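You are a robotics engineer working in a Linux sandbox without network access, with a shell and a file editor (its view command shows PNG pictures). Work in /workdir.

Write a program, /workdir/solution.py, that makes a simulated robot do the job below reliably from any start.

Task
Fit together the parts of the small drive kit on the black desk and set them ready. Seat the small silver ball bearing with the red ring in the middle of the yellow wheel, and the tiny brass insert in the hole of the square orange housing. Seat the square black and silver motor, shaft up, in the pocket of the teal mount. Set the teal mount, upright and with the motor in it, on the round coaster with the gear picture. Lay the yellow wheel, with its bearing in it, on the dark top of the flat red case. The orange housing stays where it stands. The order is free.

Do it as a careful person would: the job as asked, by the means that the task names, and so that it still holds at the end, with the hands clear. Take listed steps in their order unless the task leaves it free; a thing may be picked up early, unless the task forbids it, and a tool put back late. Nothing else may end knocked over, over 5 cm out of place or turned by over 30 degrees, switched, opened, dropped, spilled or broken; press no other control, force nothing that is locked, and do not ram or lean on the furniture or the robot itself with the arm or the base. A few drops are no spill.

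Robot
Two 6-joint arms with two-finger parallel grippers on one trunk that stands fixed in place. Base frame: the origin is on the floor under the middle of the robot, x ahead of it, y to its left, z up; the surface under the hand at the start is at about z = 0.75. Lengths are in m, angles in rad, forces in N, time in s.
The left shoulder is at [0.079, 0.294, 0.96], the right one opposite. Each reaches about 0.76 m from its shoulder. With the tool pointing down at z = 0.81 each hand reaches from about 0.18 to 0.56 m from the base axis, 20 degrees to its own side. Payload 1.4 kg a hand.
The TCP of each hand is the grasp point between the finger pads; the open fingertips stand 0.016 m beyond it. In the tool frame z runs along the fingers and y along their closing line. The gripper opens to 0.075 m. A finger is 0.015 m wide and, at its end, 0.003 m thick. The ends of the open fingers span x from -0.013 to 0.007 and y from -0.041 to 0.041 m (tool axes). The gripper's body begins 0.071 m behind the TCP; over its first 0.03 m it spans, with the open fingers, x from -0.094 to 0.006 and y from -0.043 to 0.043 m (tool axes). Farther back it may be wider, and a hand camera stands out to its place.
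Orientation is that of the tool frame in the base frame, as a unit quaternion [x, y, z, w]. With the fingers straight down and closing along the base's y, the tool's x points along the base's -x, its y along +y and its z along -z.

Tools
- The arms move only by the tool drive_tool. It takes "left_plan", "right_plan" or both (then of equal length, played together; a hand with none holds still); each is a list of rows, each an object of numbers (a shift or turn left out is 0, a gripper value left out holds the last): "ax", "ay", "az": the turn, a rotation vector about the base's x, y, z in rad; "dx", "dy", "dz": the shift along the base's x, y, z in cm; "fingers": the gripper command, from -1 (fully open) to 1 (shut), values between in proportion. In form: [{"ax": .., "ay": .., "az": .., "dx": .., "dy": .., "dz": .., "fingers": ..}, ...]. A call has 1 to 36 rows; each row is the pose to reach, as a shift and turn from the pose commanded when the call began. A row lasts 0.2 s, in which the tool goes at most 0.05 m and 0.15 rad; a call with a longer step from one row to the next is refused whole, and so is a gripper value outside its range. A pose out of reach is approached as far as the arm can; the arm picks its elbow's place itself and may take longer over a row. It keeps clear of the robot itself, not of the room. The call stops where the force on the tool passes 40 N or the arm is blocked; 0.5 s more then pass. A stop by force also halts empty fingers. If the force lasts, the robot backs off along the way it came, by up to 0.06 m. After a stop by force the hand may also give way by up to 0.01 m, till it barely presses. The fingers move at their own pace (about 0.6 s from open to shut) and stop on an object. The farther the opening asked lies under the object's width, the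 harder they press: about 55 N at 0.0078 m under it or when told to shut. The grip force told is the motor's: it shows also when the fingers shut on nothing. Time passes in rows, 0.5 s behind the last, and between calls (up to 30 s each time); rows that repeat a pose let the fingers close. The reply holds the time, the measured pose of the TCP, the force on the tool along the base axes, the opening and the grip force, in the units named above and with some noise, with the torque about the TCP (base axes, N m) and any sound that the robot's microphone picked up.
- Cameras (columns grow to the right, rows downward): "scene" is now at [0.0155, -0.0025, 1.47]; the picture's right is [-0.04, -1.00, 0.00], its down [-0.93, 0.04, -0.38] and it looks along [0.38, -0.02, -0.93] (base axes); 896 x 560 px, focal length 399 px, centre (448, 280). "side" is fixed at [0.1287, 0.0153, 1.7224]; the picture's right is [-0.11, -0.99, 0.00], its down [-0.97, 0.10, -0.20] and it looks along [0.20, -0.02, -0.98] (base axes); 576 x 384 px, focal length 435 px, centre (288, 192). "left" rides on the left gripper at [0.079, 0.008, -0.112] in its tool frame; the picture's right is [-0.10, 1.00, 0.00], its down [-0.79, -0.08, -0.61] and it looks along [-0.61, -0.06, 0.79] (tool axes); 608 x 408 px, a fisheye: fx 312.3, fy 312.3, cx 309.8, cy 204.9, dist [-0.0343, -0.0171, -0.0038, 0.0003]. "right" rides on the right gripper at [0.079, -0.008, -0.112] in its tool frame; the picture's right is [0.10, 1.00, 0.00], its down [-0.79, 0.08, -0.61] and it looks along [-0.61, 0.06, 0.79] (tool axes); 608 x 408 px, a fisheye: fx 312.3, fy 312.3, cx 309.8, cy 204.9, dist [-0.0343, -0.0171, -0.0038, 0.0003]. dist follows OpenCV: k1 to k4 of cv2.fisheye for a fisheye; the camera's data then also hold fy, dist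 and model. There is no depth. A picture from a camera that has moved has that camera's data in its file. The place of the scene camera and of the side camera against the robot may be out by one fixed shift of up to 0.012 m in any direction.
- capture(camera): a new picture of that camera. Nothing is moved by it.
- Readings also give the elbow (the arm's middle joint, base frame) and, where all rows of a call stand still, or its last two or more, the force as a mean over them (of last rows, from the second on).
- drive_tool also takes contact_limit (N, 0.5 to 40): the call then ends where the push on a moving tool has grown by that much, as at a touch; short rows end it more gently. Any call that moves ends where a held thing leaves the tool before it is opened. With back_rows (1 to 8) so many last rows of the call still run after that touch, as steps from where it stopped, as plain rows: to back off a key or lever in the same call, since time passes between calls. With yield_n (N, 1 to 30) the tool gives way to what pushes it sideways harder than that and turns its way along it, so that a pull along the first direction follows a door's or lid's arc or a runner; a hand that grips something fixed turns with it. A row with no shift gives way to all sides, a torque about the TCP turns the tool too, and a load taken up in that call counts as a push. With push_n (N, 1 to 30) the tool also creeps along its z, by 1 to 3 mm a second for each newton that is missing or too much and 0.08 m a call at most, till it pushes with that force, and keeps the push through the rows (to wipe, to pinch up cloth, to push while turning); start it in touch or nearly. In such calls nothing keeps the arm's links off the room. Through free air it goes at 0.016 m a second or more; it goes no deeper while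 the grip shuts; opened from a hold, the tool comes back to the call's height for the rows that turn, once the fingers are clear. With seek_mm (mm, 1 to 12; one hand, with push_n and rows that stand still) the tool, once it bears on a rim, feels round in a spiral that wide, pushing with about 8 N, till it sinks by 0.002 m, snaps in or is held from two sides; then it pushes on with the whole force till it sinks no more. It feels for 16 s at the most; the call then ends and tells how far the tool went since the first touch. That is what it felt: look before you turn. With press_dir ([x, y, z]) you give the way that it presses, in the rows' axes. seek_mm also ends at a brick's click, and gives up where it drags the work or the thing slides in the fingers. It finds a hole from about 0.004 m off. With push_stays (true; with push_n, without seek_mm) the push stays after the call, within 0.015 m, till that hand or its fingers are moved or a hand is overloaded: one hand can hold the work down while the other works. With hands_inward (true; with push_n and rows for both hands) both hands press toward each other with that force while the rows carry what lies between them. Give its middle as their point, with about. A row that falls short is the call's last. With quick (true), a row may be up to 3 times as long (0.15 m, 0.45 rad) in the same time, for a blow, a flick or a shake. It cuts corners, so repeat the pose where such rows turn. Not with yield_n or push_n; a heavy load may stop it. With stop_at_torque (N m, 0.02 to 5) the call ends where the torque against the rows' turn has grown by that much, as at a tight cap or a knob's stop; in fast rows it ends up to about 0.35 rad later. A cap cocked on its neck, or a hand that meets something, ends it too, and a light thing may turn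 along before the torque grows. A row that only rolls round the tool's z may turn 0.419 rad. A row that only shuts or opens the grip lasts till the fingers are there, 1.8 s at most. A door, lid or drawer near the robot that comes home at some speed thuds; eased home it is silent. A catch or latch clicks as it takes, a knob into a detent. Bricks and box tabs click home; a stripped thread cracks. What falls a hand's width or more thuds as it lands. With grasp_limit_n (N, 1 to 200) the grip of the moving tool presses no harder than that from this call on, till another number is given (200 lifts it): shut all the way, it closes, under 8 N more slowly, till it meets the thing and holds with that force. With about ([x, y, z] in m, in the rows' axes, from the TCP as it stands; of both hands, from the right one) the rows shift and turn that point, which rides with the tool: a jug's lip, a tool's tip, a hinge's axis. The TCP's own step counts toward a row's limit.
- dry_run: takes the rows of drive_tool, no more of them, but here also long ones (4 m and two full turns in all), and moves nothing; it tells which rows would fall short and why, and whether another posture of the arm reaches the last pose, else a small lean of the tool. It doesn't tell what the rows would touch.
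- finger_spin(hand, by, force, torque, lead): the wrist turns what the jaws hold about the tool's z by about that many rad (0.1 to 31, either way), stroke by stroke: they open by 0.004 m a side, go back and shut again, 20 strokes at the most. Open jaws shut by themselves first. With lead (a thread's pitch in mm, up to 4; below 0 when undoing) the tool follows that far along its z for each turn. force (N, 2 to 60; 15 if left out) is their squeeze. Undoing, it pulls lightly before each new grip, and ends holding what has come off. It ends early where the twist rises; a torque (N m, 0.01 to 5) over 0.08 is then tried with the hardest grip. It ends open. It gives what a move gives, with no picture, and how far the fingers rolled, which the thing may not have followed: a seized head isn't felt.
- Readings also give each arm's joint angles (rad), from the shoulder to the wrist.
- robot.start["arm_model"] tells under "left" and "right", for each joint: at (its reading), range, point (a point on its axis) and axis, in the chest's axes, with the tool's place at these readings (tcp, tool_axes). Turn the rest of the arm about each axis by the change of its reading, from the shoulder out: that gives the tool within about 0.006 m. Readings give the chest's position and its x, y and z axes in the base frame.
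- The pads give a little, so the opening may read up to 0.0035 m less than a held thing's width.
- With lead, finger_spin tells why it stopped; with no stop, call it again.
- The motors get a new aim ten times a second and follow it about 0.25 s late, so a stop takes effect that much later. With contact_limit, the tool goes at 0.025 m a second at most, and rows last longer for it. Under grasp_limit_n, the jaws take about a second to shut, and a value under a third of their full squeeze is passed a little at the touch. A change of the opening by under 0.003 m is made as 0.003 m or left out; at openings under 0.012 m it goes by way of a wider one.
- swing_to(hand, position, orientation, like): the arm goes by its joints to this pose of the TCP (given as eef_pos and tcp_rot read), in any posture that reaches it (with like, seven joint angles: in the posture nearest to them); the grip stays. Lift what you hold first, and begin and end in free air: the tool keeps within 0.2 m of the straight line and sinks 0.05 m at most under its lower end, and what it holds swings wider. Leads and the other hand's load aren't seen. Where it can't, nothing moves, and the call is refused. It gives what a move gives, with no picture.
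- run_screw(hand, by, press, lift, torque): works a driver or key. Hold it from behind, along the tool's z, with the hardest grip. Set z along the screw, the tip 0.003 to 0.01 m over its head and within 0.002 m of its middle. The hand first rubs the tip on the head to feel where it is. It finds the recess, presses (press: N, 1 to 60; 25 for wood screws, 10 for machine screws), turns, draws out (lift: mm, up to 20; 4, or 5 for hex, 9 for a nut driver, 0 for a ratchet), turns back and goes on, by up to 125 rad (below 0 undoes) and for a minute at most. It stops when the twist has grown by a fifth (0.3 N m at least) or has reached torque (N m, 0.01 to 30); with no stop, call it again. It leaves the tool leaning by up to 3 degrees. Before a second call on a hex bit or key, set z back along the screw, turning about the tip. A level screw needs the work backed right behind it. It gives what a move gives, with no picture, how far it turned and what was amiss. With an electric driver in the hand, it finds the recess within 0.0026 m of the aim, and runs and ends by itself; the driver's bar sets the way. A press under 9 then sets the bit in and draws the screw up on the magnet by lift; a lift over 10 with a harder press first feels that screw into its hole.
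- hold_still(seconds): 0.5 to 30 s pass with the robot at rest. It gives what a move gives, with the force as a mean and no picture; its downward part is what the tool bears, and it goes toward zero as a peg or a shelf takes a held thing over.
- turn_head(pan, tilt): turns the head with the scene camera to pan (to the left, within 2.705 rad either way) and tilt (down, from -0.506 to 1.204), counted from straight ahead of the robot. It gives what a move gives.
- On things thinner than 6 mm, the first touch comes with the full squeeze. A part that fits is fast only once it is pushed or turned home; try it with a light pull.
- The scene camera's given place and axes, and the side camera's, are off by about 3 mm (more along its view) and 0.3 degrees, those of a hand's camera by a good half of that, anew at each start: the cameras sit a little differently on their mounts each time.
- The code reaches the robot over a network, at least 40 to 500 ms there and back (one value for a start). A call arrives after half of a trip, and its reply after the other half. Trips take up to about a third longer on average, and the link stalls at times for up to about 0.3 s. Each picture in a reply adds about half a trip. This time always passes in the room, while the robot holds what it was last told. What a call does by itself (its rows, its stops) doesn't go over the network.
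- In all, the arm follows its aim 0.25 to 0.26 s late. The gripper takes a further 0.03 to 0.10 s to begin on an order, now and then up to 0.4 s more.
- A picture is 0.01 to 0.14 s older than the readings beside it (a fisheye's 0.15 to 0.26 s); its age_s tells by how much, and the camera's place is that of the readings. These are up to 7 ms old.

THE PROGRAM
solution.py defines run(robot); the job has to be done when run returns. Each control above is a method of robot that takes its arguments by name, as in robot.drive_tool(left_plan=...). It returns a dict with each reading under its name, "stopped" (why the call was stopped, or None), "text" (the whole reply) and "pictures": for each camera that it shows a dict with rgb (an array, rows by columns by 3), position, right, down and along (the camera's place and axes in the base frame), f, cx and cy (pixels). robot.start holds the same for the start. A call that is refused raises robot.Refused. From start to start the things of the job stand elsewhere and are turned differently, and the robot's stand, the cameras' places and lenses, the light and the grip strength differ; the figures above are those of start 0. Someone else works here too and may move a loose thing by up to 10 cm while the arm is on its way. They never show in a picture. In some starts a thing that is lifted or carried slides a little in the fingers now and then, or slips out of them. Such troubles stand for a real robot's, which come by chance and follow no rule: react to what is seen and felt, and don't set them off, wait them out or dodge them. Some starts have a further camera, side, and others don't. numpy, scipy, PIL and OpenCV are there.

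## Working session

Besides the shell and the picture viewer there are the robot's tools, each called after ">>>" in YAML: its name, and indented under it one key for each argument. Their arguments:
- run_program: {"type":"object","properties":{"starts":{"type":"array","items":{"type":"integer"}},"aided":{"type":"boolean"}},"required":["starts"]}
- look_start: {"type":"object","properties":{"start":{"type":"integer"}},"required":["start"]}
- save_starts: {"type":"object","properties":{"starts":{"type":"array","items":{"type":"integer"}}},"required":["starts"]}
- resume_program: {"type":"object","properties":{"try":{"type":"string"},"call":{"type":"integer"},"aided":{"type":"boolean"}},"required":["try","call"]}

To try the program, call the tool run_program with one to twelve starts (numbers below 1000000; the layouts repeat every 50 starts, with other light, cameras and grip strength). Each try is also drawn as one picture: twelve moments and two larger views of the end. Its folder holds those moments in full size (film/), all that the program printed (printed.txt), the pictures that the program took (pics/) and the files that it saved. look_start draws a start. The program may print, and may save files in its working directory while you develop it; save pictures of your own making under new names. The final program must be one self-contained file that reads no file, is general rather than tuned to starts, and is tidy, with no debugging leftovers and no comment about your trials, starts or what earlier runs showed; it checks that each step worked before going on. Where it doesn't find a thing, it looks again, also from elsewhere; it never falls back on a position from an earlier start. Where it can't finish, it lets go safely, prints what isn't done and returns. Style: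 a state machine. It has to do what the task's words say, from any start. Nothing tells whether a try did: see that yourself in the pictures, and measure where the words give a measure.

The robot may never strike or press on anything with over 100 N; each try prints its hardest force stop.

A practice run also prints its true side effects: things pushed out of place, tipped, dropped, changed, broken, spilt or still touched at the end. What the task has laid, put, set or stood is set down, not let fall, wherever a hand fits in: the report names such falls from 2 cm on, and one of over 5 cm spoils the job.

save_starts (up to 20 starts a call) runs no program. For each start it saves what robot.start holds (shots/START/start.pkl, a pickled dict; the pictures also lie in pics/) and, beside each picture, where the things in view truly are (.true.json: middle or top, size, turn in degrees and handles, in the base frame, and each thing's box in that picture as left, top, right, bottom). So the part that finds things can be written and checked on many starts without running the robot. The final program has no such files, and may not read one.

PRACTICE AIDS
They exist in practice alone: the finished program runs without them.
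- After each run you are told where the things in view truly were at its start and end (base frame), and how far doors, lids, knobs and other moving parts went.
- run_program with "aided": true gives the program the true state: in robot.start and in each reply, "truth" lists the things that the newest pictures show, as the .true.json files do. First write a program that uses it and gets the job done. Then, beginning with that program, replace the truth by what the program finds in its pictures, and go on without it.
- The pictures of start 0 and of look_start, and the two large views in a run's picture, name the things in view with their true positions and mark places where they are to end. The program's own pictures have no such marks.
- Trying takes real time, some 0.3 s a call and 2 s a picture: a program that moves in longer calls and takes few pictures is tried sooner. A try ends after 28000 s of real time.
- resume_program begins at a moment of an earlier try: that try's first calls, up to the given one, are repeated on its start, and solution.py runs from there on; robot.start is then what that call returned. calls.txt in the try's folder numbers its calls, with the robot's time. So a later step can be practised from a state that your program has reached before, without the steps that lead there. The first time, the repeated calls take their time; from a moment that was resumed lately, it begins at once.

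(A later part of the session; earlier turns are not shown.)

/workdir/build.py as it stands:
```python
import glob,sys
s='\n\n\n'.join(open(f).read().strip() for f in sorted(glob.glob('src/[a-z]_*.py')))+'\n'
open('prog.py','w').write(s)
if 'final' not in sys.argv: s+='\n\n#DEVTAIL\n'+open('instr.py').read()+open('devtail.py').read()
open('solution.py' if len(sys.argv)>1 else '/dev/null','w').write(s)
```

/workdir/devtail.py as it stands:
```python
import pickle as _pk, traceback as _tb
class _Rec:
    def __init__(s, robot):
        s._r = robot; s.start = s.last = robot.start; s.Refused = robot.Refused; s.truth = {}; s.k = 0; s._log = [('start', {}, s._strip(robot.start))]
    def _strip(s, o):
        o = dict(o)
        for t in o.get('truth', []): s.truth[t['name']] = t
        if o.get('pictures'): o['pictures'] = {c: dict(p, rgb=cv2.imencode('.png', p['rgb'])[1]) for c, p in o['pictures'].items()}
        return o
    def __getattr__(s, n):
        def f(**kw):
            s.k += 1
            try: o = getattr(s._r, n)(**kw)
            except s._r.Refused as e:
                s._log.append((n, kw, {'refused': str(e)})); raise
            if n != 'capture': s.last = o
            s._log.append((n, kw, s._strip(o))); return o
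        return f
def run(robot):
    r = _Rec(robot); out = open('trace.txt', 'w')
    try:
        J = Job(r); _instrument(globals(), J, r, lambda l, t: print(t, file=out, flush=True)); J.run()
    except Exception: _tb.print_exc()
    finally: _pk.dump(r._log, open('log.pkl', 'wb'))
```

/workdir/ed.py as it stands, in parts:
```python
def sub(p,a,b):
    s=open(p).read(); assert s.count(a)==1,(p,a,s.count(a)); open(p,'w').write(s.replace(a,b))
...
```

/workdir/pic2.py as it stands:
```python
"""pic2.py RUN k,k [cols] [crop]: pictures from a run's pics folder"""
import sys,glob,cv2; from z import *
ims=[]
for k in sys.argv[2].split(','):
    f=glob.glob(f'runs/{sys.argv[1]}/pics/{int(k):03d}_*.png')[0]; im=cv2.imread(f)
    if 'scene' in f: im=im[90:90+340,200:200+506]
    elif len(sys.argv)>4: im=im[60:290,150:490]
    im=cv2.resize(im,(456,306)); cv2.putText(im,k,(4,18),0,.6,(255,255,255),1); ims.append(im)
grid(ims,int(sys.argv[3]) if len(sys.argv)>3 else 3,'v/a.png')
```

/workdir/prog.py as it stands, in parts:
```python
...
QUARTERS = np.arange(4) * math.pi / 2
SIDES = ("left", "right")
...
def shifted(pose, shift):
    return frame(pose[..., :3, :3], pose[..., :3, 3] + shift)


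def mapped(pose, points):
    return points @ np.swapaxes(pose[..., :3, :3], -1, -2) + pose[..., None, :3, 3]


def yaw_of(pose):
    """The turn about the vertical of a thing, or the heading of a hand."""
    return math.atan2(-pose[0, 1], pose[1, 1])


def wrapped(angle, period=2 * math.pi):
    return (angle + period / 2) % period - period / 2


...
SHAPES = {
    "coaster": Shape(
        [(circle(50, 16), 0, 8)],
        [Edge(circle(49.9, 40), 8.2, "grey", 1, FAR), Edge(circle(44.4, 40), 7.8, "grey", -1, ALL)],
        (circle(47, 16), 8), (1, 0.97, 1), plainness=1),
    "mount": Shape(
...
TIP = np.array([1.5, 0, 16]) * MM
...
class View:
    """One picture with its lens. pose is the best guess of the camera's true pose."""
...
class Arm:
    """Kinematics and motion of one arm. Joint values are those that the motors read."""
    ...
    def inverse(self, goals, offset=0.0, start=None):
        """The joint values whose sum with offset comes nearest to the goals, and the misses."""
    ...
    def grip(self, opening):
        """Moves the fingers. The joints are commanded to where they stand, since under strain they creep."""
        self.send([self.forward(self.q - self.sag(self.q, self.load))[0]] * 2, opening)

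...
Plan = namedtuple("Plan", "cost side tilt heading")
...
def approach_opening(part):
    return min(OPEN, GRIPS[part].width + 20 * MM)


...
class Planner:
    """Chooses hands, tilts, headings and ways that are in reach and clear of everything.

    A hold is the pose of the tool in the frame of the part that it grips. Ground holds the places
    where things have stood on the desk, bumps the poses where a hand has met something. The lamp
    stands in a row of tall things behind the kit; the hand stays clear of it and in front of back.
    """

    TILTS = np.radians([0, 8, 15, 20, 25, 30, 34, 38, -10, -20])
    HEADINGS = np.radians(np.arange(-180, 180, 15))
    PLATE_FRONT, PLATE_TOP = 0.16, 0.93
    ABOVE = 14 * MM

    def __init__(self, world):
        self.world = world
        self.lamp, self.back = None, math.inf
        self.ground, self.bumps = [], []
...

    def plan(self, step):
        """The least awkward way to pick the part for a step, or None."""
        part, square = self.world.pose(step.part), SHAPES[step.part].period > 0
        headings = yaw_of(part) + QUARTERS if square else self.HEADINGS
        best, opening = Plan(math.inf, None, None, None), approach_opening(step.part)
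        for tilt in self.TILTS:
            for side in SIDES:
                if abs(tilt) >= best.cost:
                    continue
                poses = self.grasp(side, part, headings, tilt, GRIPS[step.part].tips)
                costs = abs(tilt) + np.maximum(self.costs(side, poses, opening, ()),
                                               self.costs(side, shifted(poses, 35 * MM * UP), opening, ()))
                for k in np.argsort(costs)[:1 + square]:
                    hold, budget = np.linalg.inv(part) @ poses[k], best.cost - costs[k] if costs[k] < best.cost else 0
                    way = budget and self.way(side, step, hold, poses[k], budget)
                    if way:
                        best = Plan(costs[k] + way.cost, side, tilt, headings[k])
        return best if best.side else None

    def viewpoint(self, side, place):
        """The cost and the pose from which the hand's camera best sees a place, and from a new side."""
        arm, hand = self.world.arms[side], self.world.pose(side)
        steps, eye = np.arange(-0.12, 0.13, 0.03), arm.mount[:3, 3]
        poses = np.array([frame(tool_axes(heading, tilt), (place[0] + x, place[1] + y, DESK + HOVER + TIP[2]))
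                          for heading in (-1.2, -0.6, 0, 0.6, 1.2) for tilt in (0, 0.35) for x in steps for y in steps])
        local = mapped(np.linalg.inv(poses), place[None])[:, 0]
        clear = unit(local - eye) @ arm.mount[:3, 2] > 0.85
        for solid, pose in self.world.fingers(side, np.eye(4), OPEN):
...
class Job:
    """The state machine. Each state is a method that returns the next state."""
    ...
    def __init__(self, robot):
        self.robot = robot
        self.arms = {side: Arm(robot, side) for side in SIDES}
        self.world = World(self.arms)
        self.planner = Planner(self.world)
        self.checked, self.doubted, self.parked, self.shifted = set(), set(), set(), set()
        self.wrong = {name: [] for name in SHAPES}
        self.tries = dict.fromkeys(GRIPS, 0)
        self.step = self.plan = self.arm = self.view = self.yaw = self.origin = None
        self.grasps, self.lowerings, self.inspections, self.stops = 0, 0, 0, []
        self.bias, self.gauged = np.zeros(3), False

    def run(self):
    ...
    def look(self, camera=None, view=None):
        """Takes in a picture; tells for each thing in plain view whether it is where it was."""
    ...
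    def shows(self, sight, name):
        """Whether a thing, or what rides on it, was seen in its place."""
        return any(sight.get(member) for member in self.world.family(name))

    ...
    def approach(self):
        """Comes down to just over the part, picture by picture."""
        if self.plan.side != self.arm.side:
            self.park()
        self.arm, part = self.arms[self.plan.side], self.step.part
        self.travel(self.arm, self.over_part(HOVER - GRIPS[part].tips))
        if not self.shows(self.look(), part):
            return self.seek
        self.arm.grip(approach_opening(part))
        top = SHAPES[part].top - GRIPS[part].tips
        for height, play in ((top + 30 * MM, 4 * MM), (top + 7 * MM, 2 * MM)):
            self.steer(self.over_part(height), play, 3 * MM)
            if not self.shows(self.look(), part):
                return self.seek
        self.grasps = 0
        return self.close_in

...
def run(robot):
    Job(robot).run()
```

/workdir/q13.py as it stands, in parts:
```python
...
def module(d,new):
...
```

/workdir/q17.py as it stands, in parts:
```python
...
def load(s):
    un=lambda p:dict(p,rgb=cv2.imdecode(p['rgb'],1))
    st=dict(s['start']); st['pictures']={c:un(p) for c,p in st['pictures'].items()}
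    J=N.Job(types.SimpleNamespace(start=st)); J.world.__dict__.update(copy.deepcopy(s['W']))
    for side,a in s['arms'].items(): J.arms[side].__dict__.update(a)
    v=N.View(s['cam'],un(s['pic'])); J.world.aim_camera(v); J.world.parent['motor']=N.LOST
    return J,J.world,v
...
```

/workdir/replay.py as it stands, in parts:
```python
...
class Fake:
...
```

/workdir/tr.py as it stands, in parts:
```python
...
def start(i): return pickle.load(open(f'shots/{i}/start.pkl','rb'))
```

View /workdir/v/a.png

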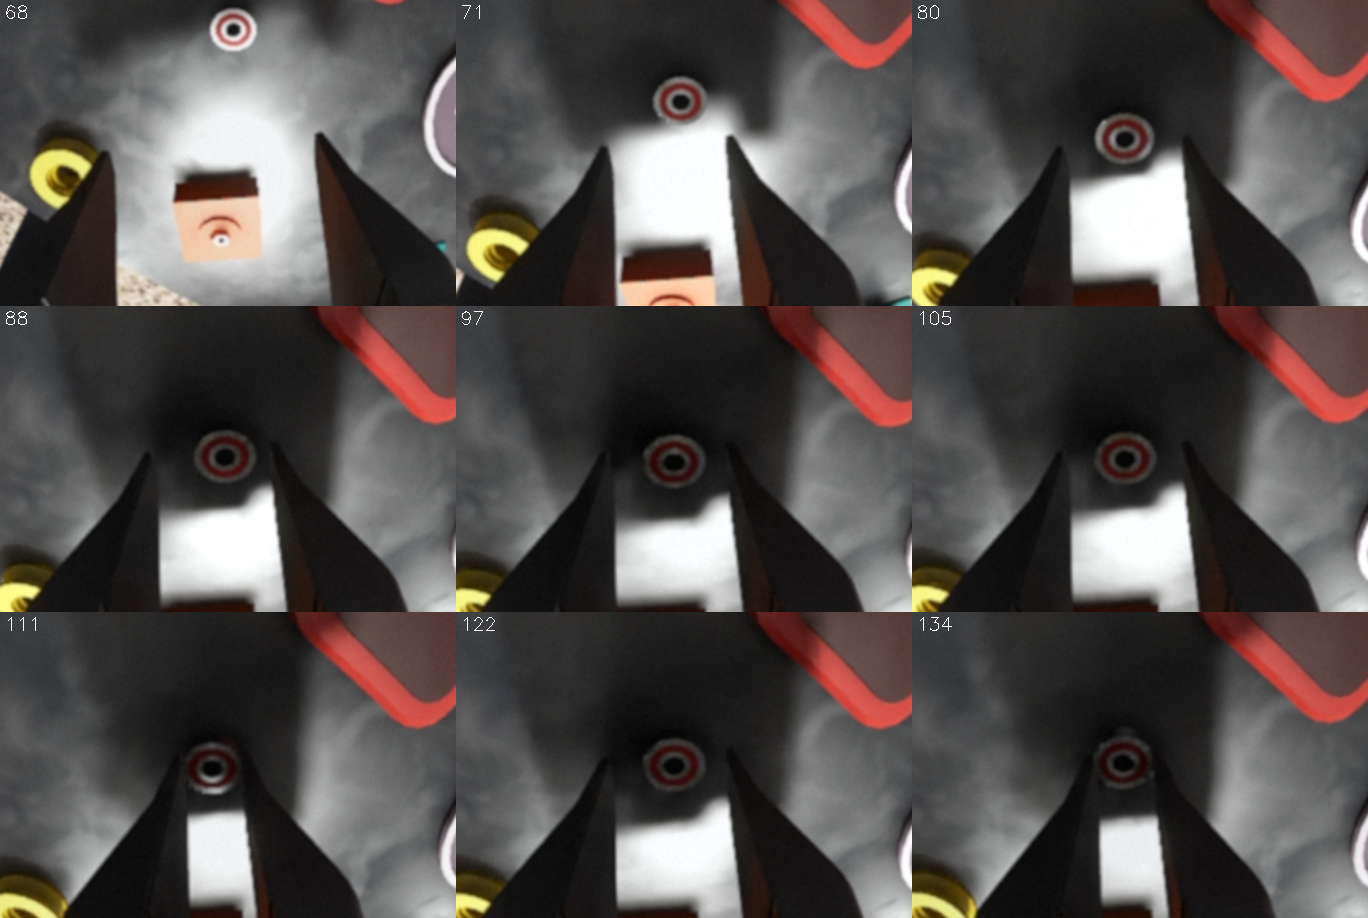

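View /workdir/runs/032_start41/film/05_121s.png

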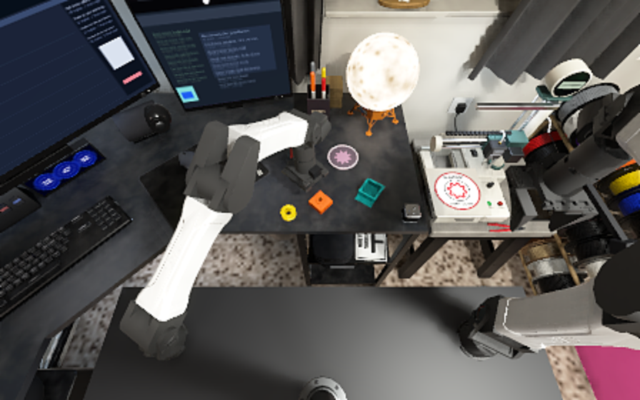

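```bash
cd /workdir && export OMP_NUM_THREADS=1 OPENBLAS_NUM_THREADS=1; cat > q23.py <<'E'
import sys,glob,json,pickle,numpy as np
from prog import *
np.set_printoptions(precision=3,suppress=True,linewidth=200)
class R: pass
r=R(); r.start=pickle.load(open('shots/41/start.pkl','rb')); arm=Arm(r,'left'); print(arm.low,arm.high)
for k in (68,71,80,88,97,105,109,111,113,122,128,132,134):
    j=json.load(open(f'runs/032_start41/pics/{k:03d}_left.json')); j['rgb']=np.zeros((4,4,3)); v=View('left',j)
    pose=shifted(v.told,-arm.camera_bias)@np.linalg.inv(arm.mount); q,miss=arm.inverse(pose); print(k,q,round(float(miss),4),mapped(pose,TIP)[0]*1000)
L=pickle.load(open('runs/033_start41/log.pkl','rb'))
for k in range(78,96):
    if 'left_joint angles' in L[k][2]: print(k,np.array(L[k][2]['left_joint angles'])[Arm.JOINTS])
E
python q23.py
```

```text
[-2.573 -1.526  0.6   -1.526  0.045 -2.049] [3.009 2.049 3.044 1.526 3.097 2.049]
68 [ 0.56   1.128  0.648  1.47   1.56  -1.764] 0.0 [500.064  74.862 825.74 ]
71 [ 0.52   1.24   0.6    1.4    1.561 -1.818] 0.0007 [521.782  84.24  782.307]
80 [ 0.509  1.253  0.654  1.312  1.555 -1.826] 0.0 [528.243  85.909 761.447]
88 [ 0.51   1.289  0.619  1.331  1.558 -1.812] 0.0 [525.928  87.582 752.488]
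97 [ 0.509  1.305  0.6    1.328  1.552 -1.814] 0.0 [528.001  85.517 749.04 ]
105 [ 0.508  1.297  0.6    1.325  1.55  -1.817] 0.0002 [530.372  84.258 752.608]
109 [ 0.509  1.288  0.626  1.306  1.553 -1.816] 0.0 [529.72   84.7   750.905]
111 [ 0.51   1.294  0.6    1.322  1.553 -1.816] 0.0002 [531.386  83.126 754.472]
113 [ 0.51   1.292  0.6    1.32   1.553 -1.816] 0.0002 [532.326  82.658 755.436]
122 [ 0.517  1.299  0.61   1.313  1.547 -1.807] 0.0 [527.885  80.198 749.425]
128 [ 0.517  1.302  0.6    1.315  1.549 -1.809] 0.0002 [529.439  79.515 750.184]
132 [ 0.516  1.302  0.6    1.315  1.553 -1.814] 0.0 [530.032  80.536 750.252]
134 [ 0.518  1.299  0.6    1.316  1.555 -1.814] 0.0001 [530.248  79.785 751.738]
78 [ 0.56   1.143  0.628  1.482  1.562 -1.77 ]
80 [ 0.56   1.152  0.602  1.499  1.566 -1.768]
81 [ 0.518  1.237  0.586  1.4    1.56  -1.815]
83 [ 0.511  1.299  0.576  1.36   1.559 -1.82 ]
84 [ 0.513  1.274  0.6    1.353  1.559 -1.817]
86 [ 0.511  1.295  0.606  1.323  1.557 -1.817]
87 [ 0.511  1.29   0.616  1.314  1.557 -1.817]
88 [ 0.511  1.299  0.613  1.316  1.557 -1.817]
89 [ 0.511  1.306  0.595  1.325  1.557 -1.817]
90 [ 0.511  1.311  0.586  1.333  1.555 -1.817]
91 [ 0.511  1.29   0.621  1.312  1.555 -1.815]
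93 [ 0.513  1.276  0.651  1.293  1.555 -1.815]
95 [ 0.513  1.278  0.604  1.344  1.555 -1.815]
```

```bash
cd /workdir && export OMP_NUM_THREADS=1 OPENBLAS_NUM_THREADS=1
cat tr.py; cat > q24.py <<'E'
import glob,json,numpy as np
from instr import _TN as TN
rows={n:[] for n in TN}
for i in range(50):
    T={}
    for f in glob.glob(f'shots/{i}/pics/*.true.json'):
        j=json.load(open(f)); j=j if isinstance(j,list) else next(v for v in j.values() if isinstance(v,list))
        for t in j: T[t['name']]=t
    for n in TN:
        if TN[n] in T:
            c=T[TN[n]]['centre']; rows[n].append((round(min(np.hypot(c[0]-.06,c[1]-s) for s in(.3,-.3)),3),i))
for n in rows: print(n,len(rows[n]),sorted(rows[n])[::-1][:8])
E
python q24.py
cat > q25.py <<'E'
"""elbow margin and number of calls in close_in for every grasp of the logged runs"""
import glob,pickle,re,numpy as np
J=[0,1,3,4,5,6]; out=[]
for d in sorted(glob.glob('runs/0[23]*_start*')):
    if d[5:8] not in('023','026','027','030','031','033'): continue
    try: L=pickle.load(open(d+'/log.pkl','rb')); T=[l for l in open(d+'/trace.txt') if l[0]=='[']
    except FileNotFoundError: continue
    for l in T:
        w=l.split(); k=int(w[0][1:]); st=w[3]
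        if st=='approach': side,k0,pl=w[5],k,' '.join(w[4:12])
        if st in('grasp','release'):
            kk=k
            while side+'_joint angles' not in L[kk][2]: kk-=1
            q=np.array(L[kk][2][side+'_joint angles'])[J]; out.append((q[2],d[5:],st,k-k0,pl,q[3]))
print(len(out))
for o in sorted(out)[:22]: print(*o)
E
timeout 500 python q25.py
```

```text
import json,glob,pickle,numpy as np
def truth(i):
    d={}
    for f in glob.glob(f'shots/{i}/pics/*.true.json'):
        for t in json.load(open(f))['things']:
            d.setdefault(t['name'],t)
    return d
def start(i): return pickle.load(open(f'shots/{i}/start.pkl','rb'))
wheel 50 [(np.float64(0.47), 42), (np.float64(0.469), 22), (np.float64(0.426), 27), (np.float64(0.412), 24), (np.float64(0.412), 0), (np.float64(0.41), 46), (np.float64(0.41), 18), (np.float64(0.409), 15)]
housing 50 [(np.float64(0.524), 4), (np.float64(0.507), 5), (np.float64(0.489), 2), (np.float64(0.477), 37), (np.float64(0.471), 41), (np.float64(0.466), 25), (np.float64(0.464), 21), (np.float64(0.461), 28)]
mount 50 [(np.float64(0.532), 44), (np.float64(0.496), 2), (np.float64(0.445), 5), (np.float64(0.444), 11), (np.float64(0.442), 27), (np.float64(0.438), 14), (np.float64(0.437), 18), (np.float64(0.434), 41)]
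coaster 50 [(np.float64(0.608), 28), (np.float64(0.608), 26), (np.float64(0.608), 5), (np.float64(0.608), 4), (np.float64(0.604), 20), (np.float64(0.587), 41), (np.float64(0.587), 38), (np.float64(0.587), 37)]
case 50 [(np.float64(0.627), 41), (np.float64(0.625), 19), (np.float64(0.623), 37), (np.float64(0.623), 15), (np.float64(0.615), 2), (np.float64(0.61), 22), (np.float64(0.603), 38), (np.float64(0.602), 24)]
bearing 50 [(np.float64(0.615), 43), (np.float64(0.552), 27), (np.float64(0.545), 22), (np.float64(0.536), 21), (np.float64(0.533), 20), (np.float64(0.532), 37), (np.float64(0.518), 19), (np.float64(0.513), 41)]
insert 34 [(np.float64(0.52), 27), (np.float64(0.499), 22), (np.float64(0.496), 20), (np.float64(0.489), 32), (np.float64(0.484), 19), (np.float64(0.48), 23), (np.float64(0.48), 5), (np.float64(0.479), 15)]
motor 50 [(np.float64(0.53), 38), (np.float64(0.517), 26), (np.float64(0.5), 4), (np.float64(0.489), 37), (np.float64(0.488), 1), (np.float64(0.485), 20), (np.float64(0.478), 19), (np.float64(0.477), 28)]
483
0.621 033_start41 grasp 15 bearing left tilt 0 head -135 cost 0.38 1.312
0.672 023_start39 release 22 mount right tilt 0 head 45 cost 0.32 1.384
0.717 030_start54 release 37 insert left tilt 0 head -30 cost 0.41 1.272
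0.771 023_start87 release 24 wheel left tilt 38 head -45 cost 0.92 0.532
0.801 030_start52 release 29 mount right tilt 30 head 93 cost 0.88 0.677
0.806 030_start76 release 30 mount left tilt 38 head 300 cost 0.92 0.478
0.813 031_start51 grasp 16 motor right tilt 8 head 51 cost 0.39 1.129
0.815 030_start54 release 26 motor right tilt 0 head 3 cost 0.22 1.265
0.82 033_start41 grasp 22 insert right tilt 38 head 45 cost 1.23 0.468
0.834 026_start89 release 23 wheel left tilt -10 head -45 cost 0.55 1.147
0.838 026_start66 release 23 wheel left tilt 0 head -45 cost 0.39 1.218
0.841 031_start64 release 23 wheel left tilt 20 head -45 cost 0.59 0.766
0.841 033_start41 grasp 35 insert right tilt 38 head 45 cost 1.23 0.45
0.853 030_start77 release 26 mount right tilt 20 head 321 cost 0.76 0.766
0.86 026_start58 release 27 mount left tilt 0 head 32 cost 0.53 1.15
0.866 026_start89 grasp 9 insert left tilt 0 head 30 cost 0.19 1.152
0.874 027_start58 release 29 mount left tilt 0 head 32 cost 0.53 1.136
0.874 030_start54 release 33 mount right tilt 34 head 70 cost 0.90 0.508
0.876 027_start50 release 26 wheel left tilt 0 head -45 cost 0.35 1.138
0.881 027_start66 release 23 wheel left tilt 0 head -45 cost 0.39 1.185
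0.887 030_start61 grasp 14 insert left tilt 34 head -30 cost 0.80 0.529
0.89 030_start65 grasp 27 bearing left tilt 0 head -120 cost 0.28 1.065
```

```bash
cd /workdir && export OMP_NUM_THREADS=1 OPENBLAS_NUM_THREADS=1; cat > q26.py <<'E'
"""jumps of things on the desk (someone else) and the greatest reach needed"""
import glob,pickle,numpy as np
from instr import _TN as TN
R=lambda c:min(np.hypot(c[0]-.06,c[1]-s) for s in(.3,-.3))
J={n:{} for n in TN}; far={n:{} for n in TN}
for d in sorted(glob.glob('runs/0[123]*_start*')):
    try: L=pickle.load(open(d+'/log.pkl','rb'))
    except Exception: continue
    if d[5:8] in('020','021','022','024','025','028','029'): continue
    last={}
    for m,_,o in L:
        for t in o.get('truth',[]):
            n=next((k for k in TN if TN[k]==t['name']),None)
            if not n: continue
            c=np.array(t['centre']); low=c[2]-t['size'][2]/2<.7515
            if low: far[n][int(d.split('start')[1])%50]=max(far[n].get(int(d.split('start')[1])%50,0),round(R(c),3))
            if n in last and low and last[n][1] and np.linalg.norm(c-last[n][0])>.02: J[n][d.split('start')[1]]=f'{R(last[n][0]):.3f}>{R(c):.3f}'
            last[n]=c,low
for n in TN: print(n,J[n]); print('   far',sorted(((float(v),k) for k,v in far[n].items()),reverse=True)[:6])
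E
timeout 560 python q26.py; sed -n '/def obstacles/,/def agreeing/p' prog.py
```

```text
wheel {'13': '0.350>0.307'}
   far [(0.473, 22), (0.432, 0), (0.429, 27), (0.412, 24), (0.411, 18), (0.411, 15)]
housing {}
   far [(0.526, 4), (0.51, 5), (0.491, 2), (0.48, 37), (0.474, 41), (0.466, 25)]
mount {'4': '0.428>0.408', '5': '0.445>0.425'}
   far [(0.496, 2), (0.469, 5), (0.445, 11), (0.444, 27), (0.44, 32), (0.438, 14)]
coaster {'80': '0.430>0.499'}
   far [(0.608, 28), (0.608, 26), (0.608, 5), (0.608, 4), (0.604, 20), (0.589, 19)]
case {'2': '0.615>0.582'}
   far [(0.627, 41), (0.625, 19), (0.623, 37), (0.623, 15), (0.615, 2), (0.61, 22)]
bearing {'3': '0.346>0.399', '15': '0.368>0.296', '21': '0.536>0.611', '13': '0.284>0.339', '18': '0.500>0.453', '31': '0.428>0.435', '68': '0.500>0.478', '56': '0.391>0.384', '59': '0.375>0.278', '63': '0.284>0.374', '67': '0.333>0.379'}
   far [(0.611, 21), (0.553, 27), (0.546, 22), (0.534, 20), (0.532, 37), (0.518, 19)]
insert {'5': '0.507>0.512', '27': '0.520>0.509', '33': '0.628>0.646', '36': '0.500>0.574', '83': '0.551>0.580', '66': '0.347>0.278', '63': '0.412>0.391', '61': '0.531>0.596', '73': '0.480>0.445'}
   far [(0.646, 33), (0.626, 41), (0.619, 18), (0.596, 11), (0.574, 36), (0.566, 37)]
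motor {'10': '0.419>0.420', '26': '0.517>0.475', '33': '0.420>0.409', '54': '0.500>0.415', '62': '0.354>0.381'}
   far [(0.53, 38), (0.517, 26), (0.5, 4), (0.491, 1), (0.489, 37), (0.485, 20)]
    def obstacles(self, name, place):
        """The solids that may hide a thing whose foot is at this place."""
        return [(solid, pose) for solid, pose in self.solids(self.family(name))
                if mapped(pose, solid.corners)[:, 2].max() > place[2] + 4 * MM]

    def setting(self, name, pose):
        """What may hide a thing at this pose, its riders included, and the conditions that its edges go by."""
        at_host = HOSTS.get(name) in self.known() and np.hypot(*(pose - self.pose(HOSTS[name]))[:2, 3]) < 14 * MM
        riders = [(solid, pose @ self.corrected(self.local[rider], self.slots[rider]))
                  for rider in SHAPES if self.parent[rider] == name for solid in SHAPES[rider].solids]
        return self.obstacles(name, pose[:3, 3]) + riders, ["at" if at_host else "apart"] + ["empty"] * (not riders)

    def outline(self, view, name):
        pose = self.pose(name)
        return view.outline(SHAPES[name], pose, *self.setting(name, pose))

    def in_view(self, view, name, pose):
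        """Whether a thing at this pose would be in plain view."""
        outline = view.outline(SHAPES[name], pose, *self.setting(name, pose))
        return outline.share > 0.6 and unit(view.eye - pose[:3, 3])[2] > STEEP

    def match(self, view, name, pose, reach, yaws):
        """Slides and turns a thing's outline; gives the score, the shift in pixels and the turn."""
        shape, best = SHAPES[name], (0.0, np.zeros(2), 0.0)
        size = shape.radius * view.scale(pose[:3, 3])
        blur, setting = 0.9 if reach < 6 or size < 30 else 1.8, self.setting(name, pose)
        for yaw in yaws:
            outline = view.outline(shape, pose @ upright(np.zeros(3), yaw), *setting)
            if len(outline.index) >= 10 and outline.share > 0.3:
                score, shift = view.slide(shape, outline, reach, blur)
                best = max(best, (score, shift, yaw), key=lambda found: found[0])
        return best

    def allow_sliding(self, view, name):
        """Loosens a held thing in the fingers, the more the farther its picture has shifted.

        The picture of a small thing doesn't tell its distance, so its height is left to the touch.
        """
        self.aim_camera(view)
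        pose = self.pose(name)
        score, shift, _ = self.match(view, name, pose, 14, [0.0])
        way = 0.1 * MM + 2 * (score > 0.55) * max(0, np.abs(shift).max() - 1) / view.scale(pose[:3, 3])
        radius = SHAPES[name].radius
        self.loosen(name, (way, 0, way * (radius > 15 * MM), 0, min(0.08, radius * (0.5 + way / MM)), 0))

    def match_all(self, view, covariance):
        """Each thing's best match near where it is expected, as weighted measurements."""
        camera, found = self.aim_camera(view), {}
        for name in self.known():
            pose, jacobian = self.locate(name)
            middle = pose[:3, 3] + pose[:3, 2] * SHAPES[name].top
            rows = np.vstack([view.jacobian(middle[None])[0] @ np.c_[np.eye(3), -skew(middle)],
                              np.r_[0, 0, 0, pose[:3, 2]]]) @ (jacobian - camera)
            spread = np.sqrt(np.diag(rows @ covariance @ rows.T))
            count = min(3, int(2.5 * spread[2] / 0.07)) if SHAPES[name].period else 0
            reach, yaws = 3.5 * spread[:2].max() + 3, 0.07 * np.arange(-count, count + 1)
            score, shift, yaw = self.match(view, name, pose, reach, yaws)
            if score > 0.45:
                weight = np.array([1 / 1.2, 1 / 1.2, 1 / 0.04 if count else 0])
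                found[name] = (rows * weight[:, None], np.r_[shift, yaw] * weight)
        return found

    def agreeing(self, found, prior):
```

```bash
cd /workdir && export OMP_NUM_THREADS=1 OPENBLAS_NUM_THREADS=1; cat ed.py; cat q20.py; cat exp.sh; cat > e1.py <<'E'
from ed import *
sub(F,"TILTS = np.radians([0, 8, 15, 20, 25, 30, 34, 38, -10, -20])","TILTS = np.radians([0, 8, 15, 20, 25, 30, 34, 38, 42, -10, -20])")
sub(F,'''    def plan(self, step):
        """The least awkward way to pick the part for a step, or None."""
        part, square = self.world.pose(step.part), SHAPES[step.part].period > 0
        headings = yaw_of(part) + QUARTERS if square else self.HEADINGS
        best, opening = Plan(math.inf, None, None, None), approach_opening(step.part)
        for tilt in self.TILTS:
            for side in SIDES:
''','''    def plan(self, step, like=None):
        """The least awkward way to pick the part for a step, or None; with like, that plan rated anew."""
        part, square = self.world.pose(step.part), SHAPES[step.part].period > 0
        headings = yaw_of(part) + QUARTERS if square else self.HEADINGS
        if like:
            headings = headings[[np.abs(wrapped(headings - like.heading)).argmin()]]
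        best, opening = Plan(math.inf, None, None, None), approach_opening(step.part)
        for tilt in [like.tilt] if like else self.TILTS:
            for side in [like.side] if like else SIDES:
''')
sub(F,'''        return best if best.side else None

''','''        return best if best.side else None

    def revision(self, step, plan):
        """A clearly better plan than one that a close look has shown to be awkward, or None."""
        rated = self.plan(step, plan)
        cost = rated.cost if rated else math.inf
        other = self.plan(step) if cost > plan.cost + 0.3 else None
        return other if other and other.cost < cost - 0.3 else None

''')
sub(G,'''        if not self.shows(self.look(), part):
            return self.seek
        self.arm.grip(approach_opening(part))
''','''        if not self.shows(self.look(), part):
            return self.seek
        revision = self.revisions < self.TRIES and self.planner.revision(self.step, self.plan)
        if revision:
            self.plan, self.revisions = revision, self.revisions + 1
            return self.approach
        self.arm.grip(approach_opening(part))
''')
sub(G,"self.grasps, self.lowerings, self.inspections, self.stops = 0, 0, 0, []","self.grasps, self.lowerings, self.inspections, self.revisions, self.stops = 0, 0, 0, 0, []")
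E
PYTHONPATH=. python e1.py && python build.py && cat > q27.py <<'E'
"""how the first close look changes the rating of each plan"""
import glob; from replay import *
for d in sorted(sum((glob.glob(g) for g in sys.argv[1:]),[])):
    M=module(d,True); M.Planner.TILTS=np.radians([0,8,15,20,25,30,34,38,-10,-20]); F=Fake(d); J=M.Job(F); out=[]
    def rev(step,plan,P=J.planner):
        r=P.plan(step,plan); c=r.cost if r else np.inf; o=M.Planner.revision(P,step,plan)
        out.append(f'{step.part[:3]} {plan.cost:.2f}>{c:.2f}'+(f' NEW {o.side[0]} {np.degrees(o.tilt):.0f} {o.cost:.2f}' if o else ''))
    J.planner.revision=rev
    try: J.run()
    except End: pass
    print(d[5:],' | '.join(out),flush=True)
E
(timeout 560 python q27.py 'runs/033*' 'runs/031*' > /tmp/a.txt 2>&1 & timeout 560 python q27.py 'runs/030*' > /tmp/b.txt 2>&1; wait); grep -v 'The kit' /tmp/a.txt /tmp/b.txt -h
```

```text
def sub(p,a,b):
    s=open(p).read(); assert s.count(a)==1,(p,a,s.count(a)); open(p,'w').write(s.replace(a,b))
def cut(p,a,b,new=''):
    s=open(p).read(); assert s.count(a)==1,(p,a,s.count(a)); i=s.index(a); j=s.index(b,i); open(p,'w').write(s[:i]+new+s[j:])
A,B,C,D,E,F,G=['/workdir/src/'+n+'.py' for n in 'a_geometry b_things c_view d_arm e_world f_plan g_job'.split()]
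"""replays a run with the new code and compares the commands with the logged ones"""
import sys; from replay import *
d=sys.argv[1]; N=module(d,True); F=Fake(d); worst=0
class C:
    start=F.start; Refused=F.Refused
    def __getattr__(s,n):
        def f(**kw):
            global worst
            old=F.log[F.k+1][1] if F.k+1<len(F.log) else {}
            for k in kw:
                if k.endswith('plan'):
                    if k not in old or len(old[k])!=len(kw[k]): print('rows differ at',F.k+1); raise End()
                    worst=max(worst,max(abs(a[x]-b[x]) for a,b in zip(old[k],kw[k]) for x in a))
            return getattr(F,n)(**kw)
        return f
try: N.Job(C()).run()
except End: pass
print(d,'calls',F.k,'of',len(F.log)-1,'worst difference',worst)
python build.py; (cat prog.py $1; echo; echo "#DEVTAIL"; cat instr.py devtail.py) > solution.py
031_start51 ins 0.15>0.15 | bea 0.17>0.17 | mot 0.30>0.32 | mot 0.39>0.56 | whe 0.61>0.62 | mou 0.69>0.69
031_start60 ins 0.21>0.21 | bea 0.18>0.18 | mot 0.21>0.21 | whe 0.60>0.60 | mou 0.70>0.70
031_start62 ins 0.23>0.23 | bea 0.21>0.21 | mot 0.22>0.22 | whe 0.69>0.69 | mou 0.66>0.66
031_start64 ins 0.15>0.15 | bea 0.17>0.17 | mot 0.21>0.21 | whe 0.59>0.58 | mou 0.69>0.69
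031_start71 ins 0.21>0.20 | bea 0.53>0.53 | mot 0.21>0.22 | whe 0.62>0.62 | mou 0.67>0.66
031_start73 ins 0.22>0.22 | ins 0.15>0.16 | bea 0.17>0.17 | mot 0.29>0.29 | whe 0.60>0.60 | mou 0.65>0.65
031_start74 ins 0.15>0.15 | bea 0.24>0.24 | mot 0.22>0.22 | whe 0.80>0.81 | mou 0.75>0.76
031_start75 ins 0.20>0.18 | bea 0.17>0.17 | mot 0.22>0.22 | whe 0.54>0.54 | mou 0.75>0.75
Not done: the wheel is not on the case.
033_start41 ins 1.23>1.24 | bea 0.38>inf NEW l 20 0.53 | mot 0.21>0.22 | mou 0.85>0.85 | whe 0.25>0.25
DIVERGED 246 capture drive_tool
030_start52 ins 0.56>0.55 | bea 0.25>0.25 | mot 0.57>0.57 | whe 0.86>0.85 | mou 0.88>0.87
DIVERGED 76 capture drive_tool
030_start54 ins 0.41>0.45 | bea 0.17>0.17
DIVERGED 298 capture drive_tool
030_start55 ins 0.62>0.66 | bea 0.19>0.19 | mot 0.23>0.23 | whe 0.77>0.77 | mou 0.91>0.92 | mou 0.91>0.92 | mou 0.89>0.89
DIVERGED 47 capture drive_tool
030_start61 ins 0.53>0.55 | ins 0.80>0.81
030_start65 ins 0.21>0.19 | bea 0.28>0.28 | mot 0.32>0.32 | whe 0.83>0.83 | mou 0.83>0.83
DIVERGED 37 capture drive_tool
030_start69 ins 0.22>0.20
DIVERGED 91 capture drive_tool
030_start70 ins 0.26>0.26 | bea 0.53>0.53
030_start72 ins 0.27>0.25 | bea 0.56>0.55 | mot 0.25>0.25 | whe 0.77>0.77 | mou 0.81>0.81
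DIVERGED 50 capture drive_tool
030_start76 ins 0.69>0.75
030_start77 ins 0.32>0.32 | bea 0.62>0.62 | mot 0.22>0.22 | whe 0.74>0.75 | mou 0.76>0.76
DIVERGED 212 capture drive_tool
030_start78 ins 0.53>0.53 | bea 0.36>0.34 | mot 0.29>0.28 | whe 0.76>0.76 | mou 0.93>0.93
DIVERGED 235 capture drive_tool
030_start88 ins 0.54>0.59 | bea 0.27>0.27 | mot 0.58>0.58 | whe 0.76>0.76 | mou 0.84>0.84
```

```bash
cd /workdir && python build.py dev && cp -r src src_034
```

```text
(no output)
```

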